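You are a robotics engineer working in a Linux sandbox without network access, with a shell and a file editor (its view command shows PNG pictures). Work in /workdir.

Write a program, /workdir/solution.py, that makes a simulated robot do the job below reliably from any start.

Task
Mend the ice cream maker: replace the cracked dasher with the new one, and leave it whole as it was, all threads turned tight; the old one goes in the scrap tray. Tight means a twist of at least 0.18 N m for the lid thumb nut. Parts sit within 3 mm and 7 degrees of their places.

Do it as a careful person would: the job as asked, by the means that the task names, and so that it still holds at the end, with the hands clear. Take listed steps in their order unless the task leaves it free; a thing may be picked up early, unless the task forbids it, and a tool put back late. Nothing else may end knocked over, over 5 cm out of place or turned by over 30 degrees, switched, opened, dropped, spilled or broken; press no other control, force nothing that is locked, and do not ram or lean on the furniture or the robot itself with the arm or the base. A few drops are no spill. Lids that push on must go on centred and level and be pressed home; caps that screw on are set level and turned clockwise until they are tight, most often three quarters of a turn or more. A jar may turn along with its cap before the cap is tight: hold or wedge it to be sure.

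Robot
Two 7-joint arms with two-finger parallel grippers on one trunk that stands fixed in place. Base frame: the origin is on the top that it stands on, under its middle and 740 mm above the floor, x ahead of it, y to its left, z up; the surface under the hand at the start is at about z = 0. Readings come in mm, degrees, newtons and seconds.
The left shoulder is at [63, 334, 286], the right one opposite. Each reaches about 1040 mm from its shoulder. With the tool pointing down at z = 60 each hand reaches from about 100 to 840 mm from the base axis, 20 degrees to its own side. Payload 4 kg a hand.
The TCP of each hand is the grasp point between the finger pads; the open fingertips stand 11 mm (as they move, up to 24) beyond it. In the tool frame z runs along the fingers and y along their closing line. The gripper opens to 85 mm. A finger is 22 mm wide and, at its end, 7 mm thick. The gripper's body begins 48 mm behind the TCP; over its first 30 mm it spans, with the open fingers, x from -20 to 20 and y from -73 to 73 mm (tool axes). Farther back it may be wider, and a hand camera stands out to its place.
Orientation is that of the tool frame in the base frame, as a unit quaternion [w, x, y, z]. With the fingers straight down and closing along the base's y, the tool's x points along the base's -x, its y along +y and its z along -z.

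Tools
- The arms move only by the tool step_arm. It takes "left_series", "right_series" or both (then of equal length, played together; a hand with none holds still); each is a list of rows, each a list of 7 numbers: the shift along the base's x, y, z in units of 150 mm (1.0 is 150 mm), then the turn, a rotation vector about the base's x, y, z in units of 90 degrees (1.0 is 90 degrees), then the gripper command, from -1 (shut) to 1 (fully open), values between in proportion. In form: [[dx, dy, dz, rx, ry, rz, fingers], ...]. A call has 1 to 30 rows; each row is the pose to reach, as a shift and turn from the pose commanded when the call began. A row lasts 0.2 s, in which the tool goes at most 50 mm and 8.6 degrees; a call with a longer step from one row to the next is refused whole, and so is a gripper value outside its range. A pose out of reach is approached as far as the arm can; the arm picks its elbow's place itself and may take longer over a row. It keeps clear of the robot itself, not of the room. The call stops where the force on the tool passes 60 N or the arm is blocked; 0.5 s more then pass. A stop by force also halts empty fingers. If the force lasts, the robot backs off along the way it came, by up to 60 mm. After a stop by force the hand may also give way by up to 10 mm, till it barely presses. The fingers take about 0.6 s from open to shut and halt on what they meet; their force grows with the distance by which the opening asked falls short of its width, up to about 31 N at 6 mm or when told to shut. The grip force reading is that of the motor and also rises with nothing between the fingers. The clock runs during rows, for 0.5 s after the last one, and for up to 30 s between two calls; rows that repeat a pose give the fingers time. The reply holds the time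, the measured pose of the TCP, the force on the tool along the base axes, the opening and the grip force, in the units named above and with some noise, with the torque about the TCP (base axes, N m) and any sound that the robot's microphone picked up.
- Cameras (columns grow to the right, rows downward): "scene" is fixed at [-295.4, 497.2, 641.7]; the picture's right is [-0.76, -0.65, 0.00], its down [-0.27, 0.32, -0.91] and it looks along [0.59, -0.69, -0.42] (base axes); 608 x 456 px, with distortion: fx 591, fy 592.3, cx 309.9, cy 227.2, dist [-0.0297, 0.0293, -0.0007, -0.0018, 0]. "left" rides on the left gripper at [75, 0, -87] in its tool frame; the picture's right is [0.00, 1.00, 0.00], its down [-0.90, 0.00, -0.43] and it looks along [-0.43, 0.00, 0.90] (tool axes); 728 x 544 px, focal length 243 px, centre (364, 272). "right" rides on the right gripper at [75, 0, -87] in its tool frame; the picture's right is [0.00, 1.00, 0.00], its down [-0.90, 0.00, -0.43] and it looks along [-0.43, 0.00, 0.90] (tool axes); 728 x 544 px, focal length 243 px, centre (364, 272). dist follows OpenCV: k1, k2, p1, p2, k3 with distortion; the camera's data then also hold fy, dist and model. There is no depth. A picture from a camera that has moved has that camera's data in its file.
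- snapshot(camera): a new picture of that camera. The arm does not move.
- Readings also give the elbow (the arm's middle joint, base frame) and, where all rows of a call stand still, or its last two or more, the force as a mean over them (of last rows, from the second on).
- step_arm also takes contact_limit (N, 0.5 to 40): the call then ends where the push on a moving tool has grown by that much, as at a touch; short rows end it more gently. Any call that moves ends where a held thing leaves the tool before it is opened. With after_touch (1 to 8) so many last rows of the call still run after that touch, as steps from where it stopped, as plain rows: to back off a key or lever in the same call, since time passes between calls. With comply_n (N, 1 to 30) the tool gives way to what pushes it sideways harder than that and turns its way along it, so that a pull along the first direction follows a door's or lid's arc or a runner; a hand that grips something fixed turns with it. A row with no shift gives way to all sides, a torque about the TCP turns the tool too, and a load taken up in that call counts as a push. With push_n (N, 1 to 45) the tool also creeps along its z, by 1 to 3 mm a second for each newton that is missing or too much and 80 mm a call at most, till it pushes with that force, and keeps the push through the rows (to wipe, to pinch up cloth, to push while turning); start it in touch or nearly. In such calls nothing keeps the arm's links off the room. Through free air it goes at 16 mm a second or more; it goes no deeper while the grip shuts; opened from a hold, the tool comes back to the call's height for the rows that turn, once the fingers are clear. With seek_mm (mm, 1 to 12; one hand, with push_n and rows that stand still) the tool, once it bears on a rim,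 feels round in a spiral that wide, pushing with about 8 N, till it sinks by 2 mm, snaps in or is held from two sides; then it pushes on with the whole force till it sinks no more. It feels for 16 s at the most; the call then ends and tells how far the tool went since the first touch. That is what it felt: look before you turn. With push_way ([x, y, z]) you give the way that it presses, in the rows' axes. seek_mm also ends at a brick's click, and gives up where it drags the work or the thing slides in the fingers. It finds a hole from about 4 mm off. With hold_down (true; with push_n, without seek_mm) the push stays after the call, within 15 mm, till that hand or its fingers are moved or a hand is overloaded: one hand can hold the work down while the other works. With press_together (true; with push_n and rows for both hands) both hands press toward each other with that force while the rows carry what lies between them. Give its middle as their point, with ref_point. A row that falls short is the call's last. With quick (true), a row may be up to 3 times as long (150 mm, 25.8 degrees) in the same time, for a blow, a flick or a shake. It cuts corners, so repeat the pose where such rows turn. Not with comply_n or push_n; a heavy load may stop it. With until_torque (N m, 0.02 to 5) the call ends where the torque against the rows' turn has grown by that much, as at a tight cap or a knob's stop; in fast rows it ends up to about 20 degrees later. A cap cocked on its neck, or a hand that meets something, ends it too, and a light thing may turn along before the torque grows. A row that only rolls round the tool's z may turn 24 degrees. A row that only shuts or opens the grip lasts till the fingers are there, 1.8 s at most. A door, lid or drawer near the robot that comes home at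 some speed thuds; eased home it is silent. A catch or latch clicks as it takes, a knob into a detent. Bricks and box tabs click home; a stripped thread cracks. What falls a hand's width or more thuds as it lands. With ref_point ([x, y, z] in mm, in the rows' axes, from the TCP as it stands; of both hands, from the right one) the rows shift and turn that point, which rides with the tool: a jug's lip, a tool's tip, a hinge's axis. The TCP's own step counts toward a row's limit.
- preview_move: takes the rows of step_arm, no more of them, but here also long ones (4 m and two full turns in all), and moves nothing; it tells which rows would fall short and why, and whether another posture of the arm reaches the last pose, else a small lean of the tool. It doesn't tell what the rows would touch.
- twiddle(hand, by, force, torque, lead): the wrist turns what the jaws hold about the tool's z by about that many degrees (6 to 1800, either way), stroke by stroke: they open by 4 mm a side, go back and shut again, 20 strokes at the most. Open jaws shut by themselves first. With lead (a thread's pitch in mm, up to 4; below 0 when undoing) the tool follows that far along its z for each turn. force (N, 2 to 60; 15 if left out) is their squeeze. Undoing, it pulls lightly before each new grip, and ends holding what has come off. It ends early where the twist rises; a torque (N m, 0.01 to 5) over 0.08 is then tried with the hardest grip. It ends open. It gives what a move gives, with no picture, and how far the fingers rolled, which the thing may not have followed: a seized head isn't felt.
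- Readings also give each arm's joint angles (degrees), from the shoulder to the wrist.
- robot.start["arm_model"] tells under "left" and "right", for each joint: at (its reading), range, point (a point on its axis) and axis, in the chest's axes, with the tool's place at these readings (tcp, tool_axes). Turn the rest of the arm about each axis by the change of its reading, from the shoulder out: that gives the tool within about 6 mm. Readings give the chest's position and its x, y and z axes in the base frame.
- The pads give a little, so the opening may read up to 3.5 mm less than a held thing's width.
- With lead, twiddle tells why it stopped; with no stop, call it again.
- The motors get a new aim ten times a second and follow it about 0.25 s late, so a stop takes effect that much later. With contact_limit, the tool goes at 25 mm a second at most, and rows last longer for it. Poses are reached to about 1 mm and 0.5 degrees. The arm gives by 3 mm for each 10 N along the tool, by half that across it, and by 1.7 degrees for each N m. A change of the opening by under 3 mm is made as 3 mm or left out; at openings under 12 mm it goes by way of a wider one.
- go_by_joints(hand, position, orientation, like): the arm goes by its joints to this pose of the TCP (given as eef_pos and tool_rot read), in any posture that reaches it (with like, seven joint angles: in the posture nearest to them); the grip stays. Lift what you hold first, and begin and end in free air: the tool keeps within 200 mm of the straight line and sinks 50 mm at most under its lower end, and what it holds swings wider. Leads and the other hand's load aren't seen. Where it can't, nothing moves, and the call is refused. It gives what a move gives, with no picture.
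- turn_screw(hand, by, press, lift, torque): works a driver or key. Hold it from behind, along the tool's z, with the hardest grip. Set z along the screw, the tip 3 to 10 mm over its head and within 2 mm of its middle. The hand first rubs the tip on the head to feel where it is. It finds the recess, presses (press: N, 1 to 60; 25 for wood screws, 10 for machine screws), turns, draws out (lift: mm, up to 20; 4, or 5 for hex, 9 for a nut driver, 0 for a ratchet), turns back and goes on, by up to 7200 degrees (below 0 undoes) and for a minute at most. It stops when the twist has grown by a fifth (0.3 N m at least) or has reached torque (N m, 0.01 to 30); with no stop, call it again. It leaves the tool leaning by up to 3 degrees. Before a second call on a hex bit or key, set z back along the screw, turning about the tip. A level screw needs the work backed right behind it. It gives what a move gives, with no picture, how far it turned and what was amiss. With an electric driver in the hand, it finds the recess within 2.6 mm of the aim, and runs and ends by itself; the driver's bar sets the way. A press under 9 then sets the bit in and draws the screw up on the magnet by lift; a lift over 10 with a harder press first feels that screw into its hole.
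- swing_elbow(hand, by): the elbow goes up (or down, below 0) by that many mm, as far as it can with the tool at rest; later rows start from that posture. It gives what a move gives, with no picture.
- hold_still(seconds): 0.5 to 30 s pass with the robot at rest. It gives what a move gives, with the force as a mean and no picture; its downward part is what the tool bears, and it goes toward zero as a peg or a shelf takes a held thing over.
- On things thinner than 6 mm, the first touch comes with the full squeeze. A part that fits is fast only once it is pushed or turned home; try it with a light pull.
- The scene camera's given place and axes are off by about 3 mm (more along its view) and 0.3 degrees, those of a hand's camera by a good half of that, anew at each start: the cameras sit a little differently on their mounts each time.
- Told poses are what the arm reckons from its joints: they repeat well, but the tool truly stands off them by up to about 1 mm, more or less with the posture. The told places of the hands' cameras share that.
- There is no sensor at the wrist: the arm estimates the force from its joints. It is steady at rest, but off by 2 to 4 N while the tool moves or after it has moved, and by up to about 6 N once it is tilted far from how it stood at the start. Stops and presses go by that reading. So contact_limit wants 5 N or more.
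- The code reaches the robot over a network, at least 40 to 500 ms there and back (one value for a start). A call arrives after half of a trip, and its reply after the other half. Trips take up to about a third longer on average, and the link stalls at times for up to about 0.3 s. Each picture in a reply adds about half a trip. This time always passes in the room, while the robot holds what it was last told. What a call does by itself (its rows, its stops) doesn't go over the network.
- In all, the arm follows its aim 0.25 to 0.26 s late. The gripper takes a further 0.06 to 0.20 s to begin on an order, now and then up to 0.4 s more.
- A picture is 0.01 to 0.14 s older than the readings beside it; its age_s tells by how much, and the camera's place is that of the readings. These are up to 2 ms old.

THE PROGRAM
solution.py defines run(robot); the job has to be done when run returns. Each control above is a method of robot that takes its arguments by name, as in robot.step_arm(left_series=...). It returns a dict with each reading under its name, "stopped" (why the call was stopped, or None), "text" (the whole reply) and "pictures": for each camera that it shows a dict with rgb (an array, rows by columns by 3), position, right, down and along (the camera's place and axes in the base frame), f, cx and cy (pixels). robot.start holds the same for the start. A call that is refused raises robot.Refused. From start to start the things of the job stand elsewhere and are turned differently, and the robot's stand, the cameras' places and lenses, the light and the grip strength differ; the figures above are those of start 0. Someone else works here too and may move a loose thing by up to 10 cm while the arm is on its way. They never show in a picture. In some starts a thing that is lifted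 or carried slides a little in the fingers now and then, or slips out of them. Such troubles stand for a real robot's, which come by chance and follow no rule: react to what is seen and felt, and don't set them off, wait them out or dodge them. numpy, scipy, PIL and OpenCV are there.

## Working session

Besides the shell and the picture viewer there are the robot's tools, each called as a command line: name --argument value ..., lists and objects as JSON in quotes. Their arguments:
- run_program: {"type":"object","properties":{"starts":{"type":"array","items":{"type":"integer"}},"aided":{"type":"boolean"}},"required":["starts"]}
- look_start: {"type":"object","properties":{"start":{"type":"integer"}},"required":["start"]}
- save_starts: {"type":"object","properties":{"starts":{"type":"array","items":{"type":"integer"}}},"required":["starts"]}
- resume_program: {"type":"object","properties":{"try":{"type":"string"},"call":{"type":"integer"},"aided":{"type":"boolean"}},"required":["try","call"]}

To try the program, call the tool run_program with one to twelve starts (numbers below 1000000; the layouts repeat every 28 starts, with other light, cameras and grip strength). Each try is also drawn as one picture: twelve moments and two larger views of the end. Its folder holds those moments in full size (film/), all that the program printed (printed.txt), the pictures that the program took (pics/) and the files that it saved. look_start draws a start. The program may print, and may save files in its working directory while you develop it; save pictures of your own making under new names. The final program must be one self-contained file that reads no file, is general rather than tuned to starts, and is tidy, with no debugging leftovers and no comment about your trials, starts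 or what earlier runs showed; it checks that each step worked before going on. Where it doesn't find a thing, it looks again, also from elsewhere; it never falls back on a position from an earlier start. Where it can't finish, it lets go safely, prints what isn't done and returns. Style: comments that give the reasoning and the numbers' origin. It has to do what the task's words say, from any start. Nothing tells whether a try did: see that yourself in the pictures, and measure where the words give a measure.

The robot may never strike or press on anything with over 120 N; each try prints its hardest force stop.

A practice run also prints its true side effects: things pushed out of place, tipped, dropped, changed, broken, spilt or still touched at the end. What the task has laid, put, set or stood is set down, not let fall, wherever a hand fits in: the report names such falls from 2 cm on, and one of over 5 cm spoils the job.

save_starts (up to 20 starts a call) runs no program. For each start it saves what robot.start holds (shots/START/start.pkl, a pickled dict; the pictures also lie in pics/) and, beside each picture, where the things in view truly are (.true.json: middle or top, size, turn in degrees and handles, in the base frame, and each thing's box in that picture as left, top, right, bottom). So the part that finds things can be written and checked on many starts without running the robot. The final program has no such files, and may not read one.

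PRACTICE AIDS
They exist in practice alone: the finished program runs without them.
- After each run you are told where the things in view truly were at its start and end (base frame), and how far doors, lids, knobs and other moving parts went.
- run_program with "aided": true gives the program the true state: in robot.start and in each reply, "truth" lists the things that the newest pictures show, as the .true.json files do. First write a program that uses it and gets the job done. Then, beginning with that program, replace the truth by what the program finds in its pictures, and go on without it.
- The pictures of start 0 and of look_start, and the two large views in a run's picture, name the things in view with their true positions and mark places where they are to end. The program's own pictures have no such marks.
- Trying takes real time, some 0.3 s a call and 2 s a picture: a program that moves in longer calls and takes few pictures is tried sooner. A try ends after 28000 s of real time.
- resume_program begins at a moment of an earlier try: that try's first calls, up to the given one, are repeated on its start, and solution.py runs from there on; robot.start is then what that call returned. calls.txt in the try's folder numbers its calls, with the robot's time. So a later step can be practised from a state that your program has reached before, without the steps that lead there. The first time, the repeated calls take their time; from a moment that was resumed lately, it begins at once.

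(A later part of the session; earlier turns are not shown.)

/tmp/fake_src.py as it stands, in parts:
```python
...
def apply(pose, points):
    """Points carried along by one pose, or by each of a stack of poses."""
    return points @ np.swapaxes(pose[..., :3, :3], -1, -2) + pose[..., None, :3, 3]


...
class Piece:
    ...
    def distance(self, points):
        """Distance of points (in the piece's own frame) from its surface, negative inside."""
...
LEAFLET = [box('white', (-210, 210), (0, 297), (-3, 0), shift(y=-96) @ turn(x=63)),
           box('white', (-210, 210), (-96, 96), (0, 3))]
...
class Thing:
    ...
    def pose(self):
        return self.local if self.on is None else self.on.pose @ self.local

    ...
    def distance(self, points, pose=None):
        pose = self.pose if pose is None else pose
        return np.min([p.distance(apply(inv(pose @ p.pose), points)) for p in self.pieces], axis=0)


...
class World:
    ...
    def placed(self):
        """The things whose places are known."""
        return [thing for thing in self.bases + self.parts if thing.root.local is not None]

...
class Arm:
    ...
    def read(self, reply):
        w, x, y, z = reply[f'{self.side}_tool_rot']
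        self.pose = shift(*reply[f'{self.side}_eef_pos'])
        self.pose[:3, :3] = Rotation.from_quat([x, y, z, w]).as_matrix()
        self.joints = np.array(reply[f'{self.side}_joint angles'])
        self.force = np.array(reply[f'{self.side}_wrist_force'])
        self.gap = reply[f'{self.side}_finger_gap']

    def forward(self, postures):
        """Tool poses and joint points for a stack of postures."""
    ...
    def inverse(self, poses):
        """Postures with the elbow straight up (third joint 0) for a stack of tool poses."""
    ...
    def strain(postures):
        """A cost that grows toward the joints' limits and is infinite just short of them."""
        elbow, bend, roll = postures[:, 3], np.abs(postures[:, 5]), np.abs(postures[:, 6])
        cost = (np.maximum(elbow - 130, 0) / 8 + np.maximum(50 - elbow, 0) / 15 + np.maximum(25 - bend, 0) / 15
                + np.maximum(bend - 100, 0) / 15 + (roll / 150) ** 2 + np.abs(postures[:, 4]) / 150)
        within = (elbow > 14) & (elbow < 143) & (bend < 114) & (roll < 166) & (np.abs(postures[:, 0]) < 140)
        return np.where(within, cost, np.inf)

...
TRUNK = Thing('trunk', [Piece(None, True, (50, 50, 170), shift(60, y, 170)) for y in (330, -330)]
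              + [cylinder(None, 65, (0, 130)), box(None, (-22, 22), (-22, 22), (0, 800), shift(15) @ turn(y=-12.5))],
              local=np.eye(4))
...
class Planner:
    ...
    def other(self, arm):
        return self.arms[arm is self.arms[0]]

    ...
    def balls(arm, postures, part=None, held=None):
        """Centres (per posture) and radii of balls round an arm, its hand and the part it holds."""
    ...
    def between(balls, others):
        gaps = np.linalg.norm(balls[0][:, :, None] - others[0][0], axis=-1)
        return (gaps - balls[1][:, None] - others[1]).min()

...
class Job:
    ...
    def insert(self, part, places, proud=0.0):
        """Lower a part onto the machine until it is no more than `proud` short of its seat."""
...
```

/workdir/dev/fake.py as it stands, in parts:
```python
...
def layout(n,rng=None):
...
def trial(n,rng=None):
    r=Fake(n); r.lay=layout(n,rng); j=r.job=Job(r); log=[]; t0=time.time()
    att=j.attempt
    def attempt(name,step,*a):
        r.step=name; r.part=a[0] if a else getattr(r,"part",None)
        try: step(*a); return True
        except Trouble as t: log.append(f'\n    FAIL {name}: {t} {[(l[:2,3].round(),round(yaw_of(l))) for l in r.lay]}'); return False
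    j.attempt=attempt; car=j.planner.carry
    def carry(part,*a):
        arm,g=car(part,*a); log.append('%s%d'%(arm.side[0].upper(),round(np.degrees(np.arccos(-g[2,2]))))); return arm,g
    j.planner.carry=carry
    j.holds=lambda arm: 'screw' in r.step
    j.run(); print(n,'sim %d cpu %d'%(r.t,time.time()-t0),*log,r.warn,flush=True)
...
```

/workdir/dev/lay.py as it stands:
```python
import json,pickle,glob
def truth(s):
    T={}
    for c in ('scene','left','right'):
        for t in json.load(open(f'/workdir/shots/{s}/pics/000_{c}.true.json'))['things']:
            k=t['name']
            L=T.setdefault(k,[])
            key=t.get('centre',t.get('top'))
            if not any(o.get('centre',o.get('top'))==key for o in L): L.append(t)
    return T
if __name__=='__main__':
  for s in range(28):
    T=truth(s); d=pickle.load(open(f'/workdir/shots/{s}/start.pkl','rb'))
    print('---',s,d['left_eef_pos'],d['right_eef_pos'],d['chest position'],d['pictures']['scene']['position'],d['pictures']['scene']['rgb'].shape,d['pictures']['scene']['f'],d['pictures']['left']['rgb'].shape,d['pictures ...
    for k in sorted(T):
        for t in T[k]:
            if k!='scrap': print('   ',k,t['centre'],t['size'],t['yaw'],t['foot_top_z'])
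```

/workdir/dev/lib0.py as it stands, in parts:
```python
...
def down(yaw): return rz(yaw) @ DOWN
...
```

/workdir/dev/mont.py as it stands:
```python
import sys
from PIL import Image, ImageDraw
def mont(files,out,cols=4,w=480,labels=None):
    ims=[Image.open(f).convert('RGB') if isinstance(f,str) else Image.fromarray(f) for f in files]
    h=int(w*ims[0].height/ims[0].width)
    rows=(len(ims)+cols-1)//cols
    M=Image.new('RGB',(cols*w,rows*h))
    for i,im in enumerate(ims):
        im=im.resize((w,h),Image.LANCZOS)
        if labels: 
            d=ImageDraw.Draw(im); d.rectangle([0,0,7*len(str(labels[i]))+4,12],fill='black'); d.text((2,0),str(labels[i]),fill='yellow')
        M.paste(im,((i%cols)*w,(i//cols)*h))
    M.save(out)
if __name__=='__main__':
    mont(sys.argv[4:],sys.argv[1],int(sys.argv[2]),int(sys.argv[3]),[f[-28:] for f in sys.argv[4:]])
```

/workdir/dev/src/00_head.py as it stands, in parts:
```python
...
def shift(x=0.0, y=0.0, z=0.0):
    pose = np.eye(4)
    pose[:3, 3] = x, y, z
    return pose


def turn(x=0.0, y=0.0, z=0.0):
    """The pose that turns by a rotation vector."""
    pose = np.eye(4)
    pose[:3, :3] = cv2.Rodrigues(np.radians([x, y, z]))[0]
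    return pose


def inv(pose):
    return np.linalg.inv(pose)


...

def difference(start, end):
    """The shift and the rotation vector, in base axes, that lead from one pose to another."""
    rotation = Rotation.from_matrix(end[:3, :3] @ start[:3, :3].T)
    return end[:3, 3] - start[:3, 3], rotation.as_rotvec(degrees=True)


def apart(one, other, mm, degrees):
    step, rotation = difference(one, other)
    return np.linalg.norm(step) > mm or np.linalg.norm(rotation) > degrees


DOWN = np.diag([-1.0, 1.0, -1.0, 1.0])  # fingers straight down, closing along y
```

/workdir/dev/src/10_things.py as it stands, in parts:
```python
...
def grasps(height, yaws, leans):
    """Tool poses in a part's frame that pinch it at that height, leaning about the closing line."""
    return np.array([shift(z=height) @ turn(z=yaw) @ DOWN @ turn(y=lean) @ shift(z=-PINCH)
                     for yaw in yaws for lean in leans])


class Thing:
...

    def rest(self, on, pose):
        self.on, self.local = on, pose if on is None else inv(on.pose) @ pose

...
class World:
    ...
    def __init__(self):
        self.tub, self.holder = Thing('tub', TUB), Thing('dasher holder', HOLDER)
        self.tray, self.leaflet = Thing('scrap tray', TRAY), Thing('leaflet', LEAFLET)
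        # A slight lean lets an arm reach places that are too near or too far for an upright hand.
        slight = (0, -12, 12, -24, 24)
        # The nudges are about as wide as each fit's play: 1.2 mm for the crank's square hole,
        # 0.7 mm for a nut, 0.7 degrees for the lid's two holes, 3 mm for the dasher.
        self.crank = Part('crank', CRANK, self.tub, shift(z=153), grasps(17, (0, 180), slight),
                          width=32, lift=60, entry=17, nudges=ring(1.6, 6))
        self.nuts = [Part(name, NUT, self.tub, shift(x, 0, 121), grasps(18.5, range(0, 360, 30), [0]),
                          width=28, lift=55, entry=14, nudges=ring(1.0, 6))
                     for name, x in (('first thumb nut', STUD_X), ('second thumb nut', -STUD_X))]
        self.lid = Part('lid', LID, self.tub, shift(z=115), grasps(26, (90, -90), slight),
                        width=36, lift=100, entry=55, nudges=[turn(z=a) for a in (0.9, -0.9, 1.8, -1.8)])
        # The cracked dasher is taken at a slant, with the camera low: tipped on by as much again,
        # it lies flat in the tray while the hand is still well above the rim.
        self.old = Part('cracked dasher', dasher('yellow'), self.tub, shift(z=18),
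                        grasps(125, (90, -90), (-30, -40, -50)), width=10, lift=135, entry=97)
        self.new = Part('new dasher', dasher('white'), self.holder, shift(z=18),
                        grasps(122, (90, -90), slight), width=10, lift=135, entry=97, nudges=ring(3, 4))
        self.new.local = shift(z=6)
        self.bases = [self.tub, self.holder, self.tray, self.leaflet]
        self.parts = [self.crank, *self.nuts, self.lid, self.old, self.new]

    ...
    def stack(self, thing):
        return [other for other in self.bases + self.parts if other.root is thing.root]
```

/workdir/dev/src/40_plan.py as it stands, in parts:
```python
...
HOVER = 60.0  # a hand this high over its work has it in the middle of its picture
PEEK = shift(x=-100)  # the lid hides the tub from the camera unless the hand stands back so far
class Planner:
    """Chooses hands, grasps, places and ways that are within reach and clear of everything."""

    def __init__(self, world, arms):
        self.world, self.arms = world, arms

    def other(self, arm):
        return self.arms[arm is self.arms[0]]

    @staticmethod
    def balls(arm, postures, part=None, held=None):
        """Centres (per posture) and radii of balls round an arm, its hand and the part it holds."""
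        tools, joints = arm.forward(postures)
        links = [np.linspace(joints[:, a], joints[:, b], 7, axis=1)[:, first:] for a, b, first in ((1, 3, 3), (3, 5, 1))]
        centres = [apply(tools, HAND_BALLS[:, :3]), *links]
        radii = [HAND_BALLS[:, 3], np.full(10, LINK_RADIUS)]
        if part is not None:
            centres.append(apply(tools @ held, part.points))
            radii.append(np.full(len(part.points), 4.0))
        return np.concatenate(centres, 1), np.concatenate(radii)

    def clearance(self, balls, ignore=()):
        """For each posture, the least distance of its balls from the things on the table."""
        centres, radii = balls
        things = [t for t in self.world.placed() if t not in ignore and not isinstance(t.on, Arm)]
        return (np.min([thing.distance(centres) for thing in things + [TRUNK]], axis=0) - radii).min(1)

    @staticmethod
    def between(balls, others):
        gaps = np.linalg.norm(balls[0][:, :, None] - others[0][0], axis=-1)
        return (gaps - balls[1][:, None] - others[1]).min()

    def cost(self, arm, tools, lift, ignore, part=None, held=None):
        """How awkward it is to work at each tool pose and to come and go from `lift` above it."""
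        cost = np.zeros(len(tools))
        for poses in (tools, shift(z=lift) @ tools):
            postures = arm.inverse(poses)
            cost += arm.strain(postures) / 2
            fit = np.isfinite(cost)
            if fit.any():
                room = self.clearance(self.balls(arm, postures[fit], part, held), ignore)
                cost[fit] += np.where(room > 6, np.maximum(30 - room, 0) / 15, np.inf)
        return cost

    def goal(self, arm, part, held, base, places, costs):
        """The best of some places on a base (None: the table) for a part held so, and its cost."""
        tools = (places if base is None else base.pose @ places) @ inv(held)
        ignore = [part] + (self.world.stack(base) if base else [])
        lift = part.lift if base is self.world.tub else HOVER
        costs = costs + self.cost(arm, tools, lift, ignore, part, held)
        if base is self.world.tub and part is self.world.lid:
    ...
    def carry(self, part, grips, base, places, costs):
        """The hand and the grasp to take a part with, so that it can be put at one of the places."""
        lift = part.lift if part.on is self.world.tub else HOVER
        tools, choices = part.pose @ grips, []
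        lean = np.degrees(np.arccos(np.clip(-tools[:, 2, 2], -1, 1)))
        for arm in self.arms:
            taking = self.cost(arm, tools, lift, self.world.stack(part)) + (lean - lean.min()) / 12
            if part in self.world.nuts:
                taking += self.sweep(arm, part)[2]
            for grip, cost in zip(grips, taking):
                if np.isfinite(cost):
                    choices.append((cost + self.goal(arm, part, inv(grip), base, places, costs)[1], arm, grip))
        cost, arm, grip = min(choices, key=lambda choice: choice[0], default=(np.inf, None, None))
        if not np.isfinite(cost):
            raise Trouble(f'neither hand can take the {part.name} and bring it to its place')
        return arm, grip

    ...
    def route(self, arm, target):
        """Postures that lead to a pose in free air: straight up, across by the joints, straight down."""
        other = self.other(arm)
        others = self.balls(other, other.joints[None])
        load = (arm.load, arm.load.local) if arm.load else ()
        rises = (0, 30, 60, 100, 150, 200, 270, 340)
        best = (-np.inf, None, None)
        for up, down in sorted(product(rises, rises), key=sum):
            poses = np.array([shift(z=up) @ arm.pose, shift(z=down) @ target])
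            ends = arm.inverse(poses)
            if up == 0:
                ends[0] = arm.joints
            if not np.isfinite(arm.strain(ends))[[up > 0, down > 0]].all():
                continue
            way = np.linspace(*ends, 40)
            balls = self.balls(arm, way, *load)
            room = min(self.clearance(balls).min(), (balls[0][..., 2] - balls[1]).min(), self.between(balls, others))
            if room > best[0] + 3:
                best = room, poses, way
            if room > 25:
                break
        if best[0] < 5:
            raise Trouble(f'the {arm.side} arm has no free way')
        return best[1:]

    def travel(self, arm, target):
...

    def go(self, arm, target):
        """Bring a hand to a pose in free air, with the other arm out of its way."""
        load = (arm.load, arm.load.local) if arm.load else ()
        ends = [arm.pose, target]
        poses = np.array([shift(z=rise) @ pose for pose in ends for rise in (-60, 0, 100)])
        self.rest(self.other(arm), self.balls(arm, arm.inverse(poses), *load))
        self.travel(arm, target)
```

```bash
cd /workdir; python3 - <<'E'
s=open('dev/fake.py').read()
s=s.replace("    j.holds=lambda","""    ro=j.planner.route
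    def route(arm,target):
        try: return ro(arm,target)
        except Trouble:
            P=j.planner; o=P.other(arm); ob=P.balls(o,o.joints[None]); load=(arm.load,arm.load.local) if arm.load else ()
            for tag,q in(('from',arm.joints[None]),('to',arm.inverse(target[None]))):
                b=P.balls(arm,q,*load)
                log.append('\\n      %s q%s p%s other %.0f (at %s) '%(tag,q[0].round(),arm.forward(q)[0][0,:3,3].round(),P.between(b,ob),o.pose[:3,3].round())+str({t.name:(round((t.distance(b[0])-b[1]).min()),int((t.distance(b[0])-b[1]).argmin())) for t in j.world.placed()+[TRUNK] if t is not arm.load and (t.distance(b[0])-b[1]).min()<25}))
            raise
    j.planner.route=route
    j.holds=lambda""")
open('dev/fake.py','w').write(s)
E
export OMP_NUM_THREADS=1; (python3 dev/fake.py 0 5 6 10 12 > /tmp/a.txt 2>&1 &  python3 dev/fake.py 13 15 18 22 24 25 > /tmp/b.txt 2>&1; wait); cat /tmp/a.txt /tmp/b.txt | grep -v '^Not done' | grep -v FAIL | cut -c1-170
```

```text
0 sim 236 cpu 10 L0 R0 L0 R0 L30 
      from q[ 53.  23.   2.  89. -33.  63. -93.] p[ 251. -160.  287.] other 106 (at [ 250. -330.  400.]) {} 
      to q[-35. 103.   0. 123. -70. 100.  46.] p[351. 184.  85.] other 469 (at [ 250. -330.  400.]) {'scrap tray': (2, 6)} 
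5 sim 209 cpu 9 L0 L0 L0 L0 
      from q[ 64.  34.   0.  70.  -0.  76. -45.] p[ 294. -157.  251.] other 120 (at [  11. -514.  400.]) {} 
      to q[  82.   43.    0.   85.   -0.   53. -127.] p[ 129. -200.   96.] other 12 (at [  11. -514.  400.]) {'tub': (23, 87), 'crank': (21, 48), 'trunk': (18, 79)} 
6 sim 256 cpu 9 R0 L0 L0 R0 L30 
      from q[ 77.  20.  -4.  93.  30.  48. 120.] p[ 259. -191.  287.] other 119 (at [ 216. -439.  400.]) {} 
      to q[-63. 103.   0. 123. -49.  81.  36.] p[268. 230.  85.] other 575 (at [ 216. -439.  400.]) {'scrap tray': (1, 6), 'trunk': (24, 10)} 
10 sim 232 cpu 9 R0 R0 L0 L0 L30 
      from q[ 64.  32.  -1.  74.  30.  60. 111.] p[ 434. -167.  287.] other 165 (at [ 216. -439.  400.]) {} 
      to q[-25. 101.   0. 121. -57.  90.  37.] p[245. 128.  84.] other 491 (at [ 216. -439.  400.]) {'scrap tray': (-8, 6)} 
12 sim 107 cpu 2 R0 L0 
      from q[  81.   62.   18.   23.  -16.   97. -156.] p[ 201. -339.  208.] other 0 (at [  11. -513.  400.]) {'trunk': (15, 5)} 
      to q[82. 40.  0. 92.  0. 48. 68.] p[ 129. -170.   88.] other 35 (at [  11. -513.  400.]) {} 
13 sim 235 cpu 10 L0 L0 L0 R0 L30 
      from q[ 54.  35.   0.  70. -28.  88. -64.] p[ 228. -148.  287.] other 184 (at [ 216. -439.  400.]) {} 
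      to q[-13.  90.   0.  87. -50. 113.  -3.] p[352. 170.  85.] other 542 (at [ 216. -439.  400.]) {'scrap tray': (1, 6)} 
15 sim 40 cpu 3 R0 L0 
      from q[ -0. -17.   0. 103.   0.  94.   0.] p[250. 330. 400.] other 432 (at [  11. -514.  400.]) {} 
      to q[ 79.  37.   0.  73.  -0.  70. -17.] p[ 167. -209.  204.] other -3 (at [  11. -514.  400.]) {} 
18 sim 249 cpu 9 R0 L0 L0 R0 L30 
      from q[ 74.  26.  -3.  85.  23.  45. 137.] p[ 282. -243.  287.] other 121 (at [ 216. -439.  400.]) {} 
      to q[-40. 107.   0. 126. -68.  96.  52.] p[328. 181.  84.] other 556 (at [ 216. -439.  400.]) {'scrap tray': (1, 6)} 
22 sim 39 cpu 2 R0 L0 
      from q[ -0. -17.   0. 103.   0.  94.   0.] p[250. 330. 400.] other 432 (at [  11. -514.  400.]) {} 
      to q[ 81.  34.   0.  78.   0.  68. -15.] p[ 140. -193.  204.] other -16 (at [  11. -514.  400.]) {} 
24 sim 38 cpu 2 R0 L0 
      from q[ -0. -17.   0. 103.   0.  94.   0.] p[250. 330. 400.] other 432 (at [  11. -514.  400.]) {} 
      to q[ 79.  41.   0.  66.   0.  73. -93.] p[ 165. -238.  204.] other -11 (at [  11. -514.  400.]) {} 
25 sim 122 cpu 4 L0 R0 L0 
      from q[-35. -17.   0. 103.   0.  94.   0.] p[215. 439. 400.] other 381 (at [  11. -513.  400.]) {} 
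      to q[81. 32.  0. 82.  0. 66. -6.] p[ 142. -175.  204.] other -3 (at [  11. -513.  400.]) {} 
```

```bash
cd /workdir; python3 - <<'E'
p='dev/src/40_plan.py'
s=open(p).read()
s=s.replace("""        self.world, self.arms = world, arms

    def other""","""        self.world, self.arms, self.last = world, arms, None
        # An idle arm waits drawn in; turned and stretched outward, it leaves the other more room.
        self.rests = {arm: np.array([shift(*arm.shoulder[:2]) @ turn(z=arm.sign * outward) @ shift(out, 0, 400)
                                     @ turn(z=180) @ DOWN
                                     for outward, out in ((0, 190), (35, 220), (60, 290), (85, 340))]) for arm in arms}
        self.rest_balls = {arm: self.balls(arm, arm.inverse(self.rests[arm])) for arm in arms}

    def other""")
a=s.index("    @staticmethod\n    def between"); b=s.index("    def carry")
s=s[:a]+'''    @staticmethod
    def between(balls, others):
        """The gap between two arms, for each posture of the one and each of the other."""
        gaps = np.linalg.norm(balls[0][:, None, :, None] - others[0][:, None], axis=-1)
        return (gaps - balls[1][:, None] - others[1]).min((2, 3))

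    def cost(self, arm, tools, lift, ignore, part=None, held=None):
        """How awkward it is to work at each tool pose and to come and go from `lift` above it."""
        cost = np.zeros(len(tools))
        for poses in (tools, shift(z=lift) @ tools):
            postures = arm.inverse(poses)
            cost += arm.strain(postures) / 2
            fit = np.isfinite(cost)
            if fit.any():
                room = self.clearance(self.balls(arm, postures[fit], part, held), ignore)
                gaps = self.between(self.balls(arm, postures[fit]), self.rest_balls[self.other(arm)])
                cost[fit] += np.where((room > 6) & (gaps.max(1) > 25),
                                      np.maximum(30 - room, 0) / 15 + (gaps < 60).sum(1) / 8, np.inf)
        return cost

    def goal(self, arm, part, held, base, places, costs):
        """The best of some places on a base (None: the table) for a part held so, and its cost."""
        tools = (places if base is None else base.pose @ places) @ inv(held)
        costs = costs + np.where(lean_of(tools) < 60, lean_of(tools) / 30, np.inf)
        likely = np.argsort(costs + arm.strain(arm.inverse(tools)))[:40]
        places, tools, costs = places[likely], tools[likely], costs[likely]
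        ignore = [part] + (self.world.stack(base) if base else [])
        lift = part.lift if base is self.world.tub else HOVER
        costs = costs + self.cost(arm, tools, lift, ignore, part, held)
        if base is self.world.tub and part is self.world.lid:
            costs = costs + self.cost(arm, shift(z=lift) @ tools @ PEEK, 0, [part], part, held) / 4
        return places[costs.argmin()], costs.min()

'''+s[b:]
s=s.replace("        lean = np.degrees(np.arccos(np.clip(-tools[:, 2, 2], -1, 1)))\n","")
s=s.replace("self.world.stack(part)) + (lean - lean.min()) / 12\n","self.world.stack(part)) + lean_of(tools) / 25 + (arm is not self.last) / 2\n")
s=s.replace("self.between(balls, others))","self.between(balls, others).min())")
a=s.index("    def rest(self")
s=s[:a]+'''    def go(self, arm, target):
        """Bring a hand to a pose in free air, with the other arm out of its way."""
        other, self.last = self.other(arm), arm
        load = (arm.load, arm.load.local) if arm.load else ()
        poses = np.array([shift(z=rise) @ pose for pose in (arm.pose, target) for rise in (-60, 0, 100)])
        gaps = self.between(self.balls(arm, arm.inverse(poses), *load), self.rest_balls[other]).min(0)
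        good = self.rests[other][gaps >= min(60, gaps.max())]
        if all(apart(other.pose, pose, 20, 20) for pose in good):
            self.travel(other, good[0])
        self.travel(arm, target)

'''
open(p,'w').write(s)
p='dev/src/00_head.py'
s=open(p).read()
s=s.replace("def difference(",'''def lean_of(tools):
    """How far tool poses lean from pointing straight down."""
    return np.degrees(np.arccos(np.clip(-tools[..., 2, 2], -1, 1)))


def difference(''')
open(p,'w').write(s)
p='dev/src/10_things.py'
s=open(p).read()
s=s.replace("grasps(26, (90, -90), slight)","grasps(26, (90, -90, 60, -60, 120, -120), slight)")
open(p,'w').write(s)
E
cat > dev/fakeall.sh <<'E'
export OMP_NUM_THREADS=1; cd /workdir; (python3 dev/fake.py $1 $(seq 0 13) > /tmp/a.txt 2>&1 &  sleep 1; python3 dev/fake.py $1 $(seq 14 27) > /tmp/b.txt 2>&1; wait); cat /tmp/a.txt /tmp/b.txt | grep -v '^Not done' | cut -c1-220
E
bash dev/fakeall.sh
```

```text
0 sim 488 cpu 5 R0 R0 R0 R0 R40 R12 R0 R0 R0 R0 []
1 sim 504 cpu 6 L0 L0 R0 R0 L40 R0 R0 L0 R0 L0 []
2 sim 498 cpu 4 L0 L0 R0 R0 R50 R12 R0 L0 R0 L0 []
3 sim 494 cpu 5 R0 R0 L0 R0 R50 R12 R0 R0 L0 R0 []
4 sim 193 cpu 2 L0 L0 L0 
    FAIL take off the lid: neither hand can take the lid and bring it to its place [(array([ 232., -245.]), -90), (array([ 362., -325.]), -87), (array([253., 105.]), -94), (array([ 599., -292.]), -92)] []
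5 sim 199 cpu 3 R0 L0 L0 
    FAIL take off the lid: neither hand can take the lid and bring it to its place [(array([ 294., -157.]), -109), (array([ 337., -387.]), -129), (array([277., 136.]), -56), (array([ 588., -165.]), -103)] []
6 sim 522 cpu 5 R0 L0 L0 R0 R50 R12 R0 L0 L0 R0 ['LIMIT find the things left j[6]']
7 sim 503 cpu 5 R0 R0 L0 L0 L50 L0 L0 R0 L0 R0 []
/workdir/dev/fake.py:81: DeprecationWarning: Conversion of an array with ndim > 0 to a scalar is deprecated, and will error in future. Ensure you extract a single element from your array before performing this operation.
  log.append('\n      %s q%s p%s other %.0f (at %s) '%(tag,q[0].round(),arm.forward(q)[0][0,:3,3].round(),P.between(b,ob),o.pose[:3,3].round())+str({t.name:(round((t.distance(b[0])-b[1]).min()),int((t.distance(b[0])-b[1]
8 sim 234 cpu 4 R0 R0 L0 R0 R40 
      from q[ 10.  38.   0.  69.  -8. 112. -12.] p[ 411. -223.  286.] other 534 (at [240. 456. 400.]) {} 
      to q[  64.   65.    0.   49.   16.  103. -158.] p[345.  68.  96.] other 119 (at [240. 456. 400.]) {} 
    FAIL lay the cracked dasher in the scrap tray: the right arm has no free way [(array([ 405., -223.]), -92), (array([ 302., -470.]), -62), (array([344.,  12.]), -92), (array([ 629., -208.]), -86)] []
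9 sim 498 cpu 6 R0 R0 R0 L0 L30 R12 L0 L0 R0 R0 []
10 sim 485 cpu 6 R0 R0 R0 R12 R40 R0 R12 R0 R0 R0 ['LIMIT lay the cracked dasher in the scrap tray right j[7]']
11 sim 489 cpu 4 R0 R0 R0 R0 R30 R12 R0 R0 R0 R0 []
12 sim 348 cpu 5 R0 L0 R0 R0 R50 R0 R0 L0 
      from q[82. 40. -0. 92.  0. 48. 68.] p[ 130. -170.   88.] other 88 (at [ 205. -581.  400.]) {} 
      to q[ 78.  62.   0.  23.  -0.  95. -39.] p[ 200. -339.  204.] other 36 (at [ 205. -581.  400.]) {} 
    FAIL screw the first thumb nut tight: the left arm has no free way [(array([ 283., -307.]), -159), (array([ 144., -518.]), -88), (array([278., -69.]), -97), (array([ 588., -205.]), -82)] ['LIMIT find the things left 
13 sim 494 cpu 5 L0 L0 L0 R0 R50 R12 R0 L0 L0 L0 []
14 sim 503 cpu 7 R0 R0 R0 L0 R40 R0 L0 R0 R0 R0 []
15 sim 521 cpu 8 R0 L0 L0 R0 R50 R0 R0 L0 L0 R0 []
16 sim 489 cpu 8 R0 R0 R0 R0 R30 R12 R0 R0 R0 R0 []
17 sim 506 cpu 6 R0 L0 L0 R0 R40 R0 R0 L0 L0 R0 []
18 sim 516 cpu 5 R0 L0 L0 R0 R50 R0 R0 L0 L0 R0 []
19 sim 498 cpu 5 L0 R0 R0 R0 R40 R0 R0 R0 R0 L0 []
20 sim 500 cpu 6 L0 L0 R0 R0 L50 R0 R0 R0 R0 L0 []
21 sim 487 cpu 5 L0 L0 L0 L0 L50 L0 L0 L0 L0 L0 []
22 sim 541 cpu 5 R0 L0 L0 R0 R50 R12 R12 L0 L0 R0 []
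23 sim 500 cpu 5 R0 L0 L0 R0 R50 R0 R0 L0 L0 R0 []
24 sim 521 cpu 4 R0 L0 L0 R0 R50 R0 R0 L0 L0 L0 []
25 sim 202 cpu 2 R12 R0 L0 
    FAIL take off the lid: neither hand can take the lid and bring it to its place [(array([ 228., -197.]), -15), (array([ 211., -415.]), -76), (array([241.,  42.]), -101), (array([ 482., -200.]), -86)] []
26 sim 508 cpu 5 R0 R0 R0 L0 R40 R12 L0 L0 R0 R0 []
27 sim 477 cpu 4 R0 R0 R0 R0 R50 R0 R0 R0 R0 R0 []
```

```bash
cd /workdir; cat > /tmp/t.py <<'E'
import sys,pickle,glob; sys.path.insert(0,'dev')
import numpy as np, cv2
from mont import mont
ims=[]
for s in range(28):
    d=pickle.load(open(f'shots/{s}/start.pkl','rb'))
    X,Y=np.meshgrid(np.arange(1200,-200,-5.),np.arange(900,-900,-5.),indexing='ij'); P=np.dstack([X,Y,0*X]); out=0
    for h in('left','right'):
        c=d['pictures'][h]; q=(P-c['position'])@np.stack([c['right'],c['down'],c['along']],1); u=q[...,:2]/np.maximum(q[...,2:],1)*242.7+[363.5,271.5]
        o=cv2.remap(c['rgb'],u.astype(np.float32),None,cv2.INTER_LINEAR); out=out+o*((Y>-100)==(h=='left'))[...,None].astype(np.uint8)
    for v in range(-800,1300,200):
        out[(X==v)&(Y%40==0)|(Y==v)&(X%40==0)]=(0,0,255)
    out[(X==0)|(Y==0)]=(255,0,0)
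    ims.append(out)
mont(ims,'dev/m1.png',6,320,list(range(28)))
E
python3 /tmp/t.py
```

```text
(no output)
```

View /workdir/dev/m1.png

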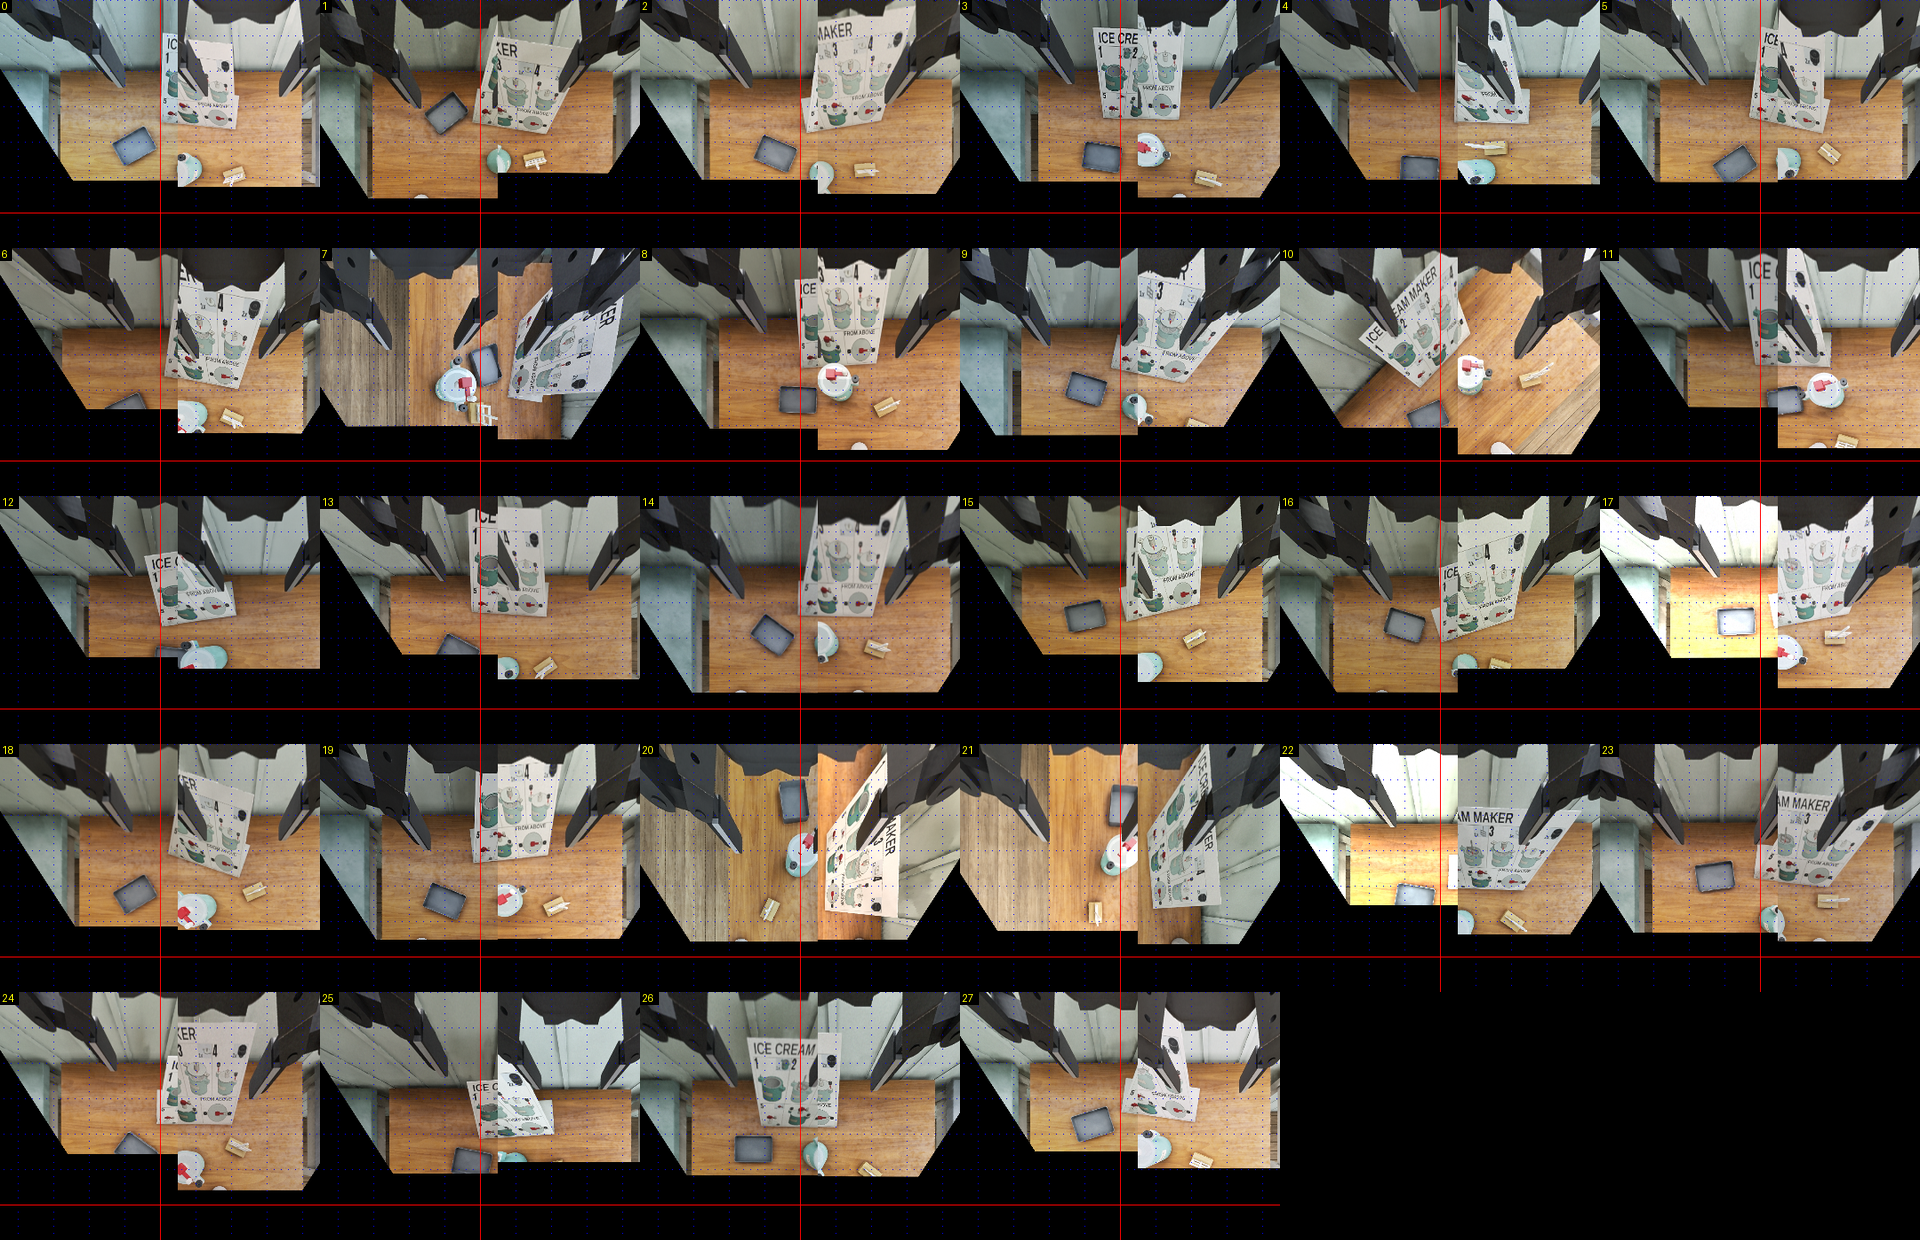

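```bash
cd /workdir; cat > /tmp/t.py <<'E'
import sys,pickle,glob; sys.path.insert(0,'dev')
from fake import *
M=np.full((900,1500,3),255,np.uint8)
cols={'table':(0,140,255),'floor':(0,0,0),'holder':(0,200,200),'tray':(255,0,0),'tub':(0,180,0),'lid':(255,0,255),'crank':(0,0,255),'leaf':(150,150,150),'nut':(255,200,0)}
rng=np.random.default_rng(0)
for s in range(28):
    d=pickle.load(open(f'shots/{s}/start.pkl','rb')); L=layout(s)
    for h in('left','right'):
        c=d['pictures'][h]; im=cv2.GaussianBlur(c['rgb'].astype(np.float32),(0,0),1)
        def get(P):
            q=(P-c['position'])@np.stack([c['right'],c['down'],c['along']],1); u=(q[...,:2]/np.maximum(q[...,2:],1)*242.7+[364,272]).astype(int)
            u=u[(u[:,0]>0)&(u[:,0]<727)&(u[:,1]>0)&(u[:,1]<300)]; return np.log(im[u[:,1],u[:,0]]+10)
        U=lambda lo,hi,n=6: rng.uniform(lo,hi,(n,3))
        lg=np.log(im[:300]+10).reshape(-1,3); ref=np.median(get(U([200,-400,0],[450,300,0],300)),0)
        dv=(c['position']-L[0][:3,3])*[1,1,0]; far=np.linalg.norm(dv)>170; dv/=np.linalg.norm(dv)
        S={'table':U([200,330,0],[600,380,0]) if s!=10 else U([600,-300,0],[700,-500,0]),'holder':apply(L[1],U([-45,20,21],[45,28,21])),'tray':apply(L[2],U([-70,-40,4],[70,40,4])),'lid':apply(L[0],U([-20,40,121],[20,55,121])),'crank':apply(L[0],U([-8,-8,177],[8,8,177],2)),'leaf':apply(L[3]@LEAFLET[0].pose,U([-190,-140,0],[190,100,0])),'nut':apply(L[0],U([83,5,142],[93,8,142],2))} if 0 else None
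        S={'holder':apply(L[1],U([-45,20,21],[45,28,21])),'tray':apply(L[2],U([-70,-40,4],[70,40,4])),'lid':apply(L[0],U([-20,40,121],[20,55,121])),'crank':apply(L[0],U([-8,-8,177],[8,8,177],2)),'leaf':apply(L[3]@LEAFLET[0].pose,U([-190,-140,0],[190,100,0])),'nut':apply(L[0],U([83,5,142],[93,8,142],2))}
        if s not in(7,10,20,21): S['table']=np.vstack([U([200,380,0],[600,480,0]),U([200,-700,0],[600,-600,0])])
        if far: S['tub']=L[0][:3,3]+dv*70+U([0,0,5],[0,0,30],3)
        if s in(7,20,21): S['floor']=U([300,430,0],[600,700,0],60)
        for k,P in S.items():
            for l in get(P):
                for ox,m in((300,l),(1150,l-ref)):
                    cv2.circle(M,(int(ox+(m[0]-m[1])*300),int(280-(m[1]-m[2])*250-(100 if ox>500 else 0))),1,cols[k],-1)
                    cv2.circle(M,(int(ox+(m[0]-m[2])*250),int(700-(m[1]-(4.9 if ox<500 else 0))*150-80)),1,cols[k],-1)
for ox in(300,1150): cv2.line(M,(ox,0),(ox,900),(200,200,200))
cv2.line(M,(0,280),(750,280),(200,200,200));cv2.line(M,(750,180),(1500,180),(200,200,200));cv2.line(M,(0,620),(1500,620),(200,200,200))
for i,k in enumerate(cols): cv2.putText(M,k,(5,15+15*i),0,.5,cols[k])
cv2.imwrite('dev/m1.png',M)
E
python3 /tmp/t.py
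```

```text
(no output)
```

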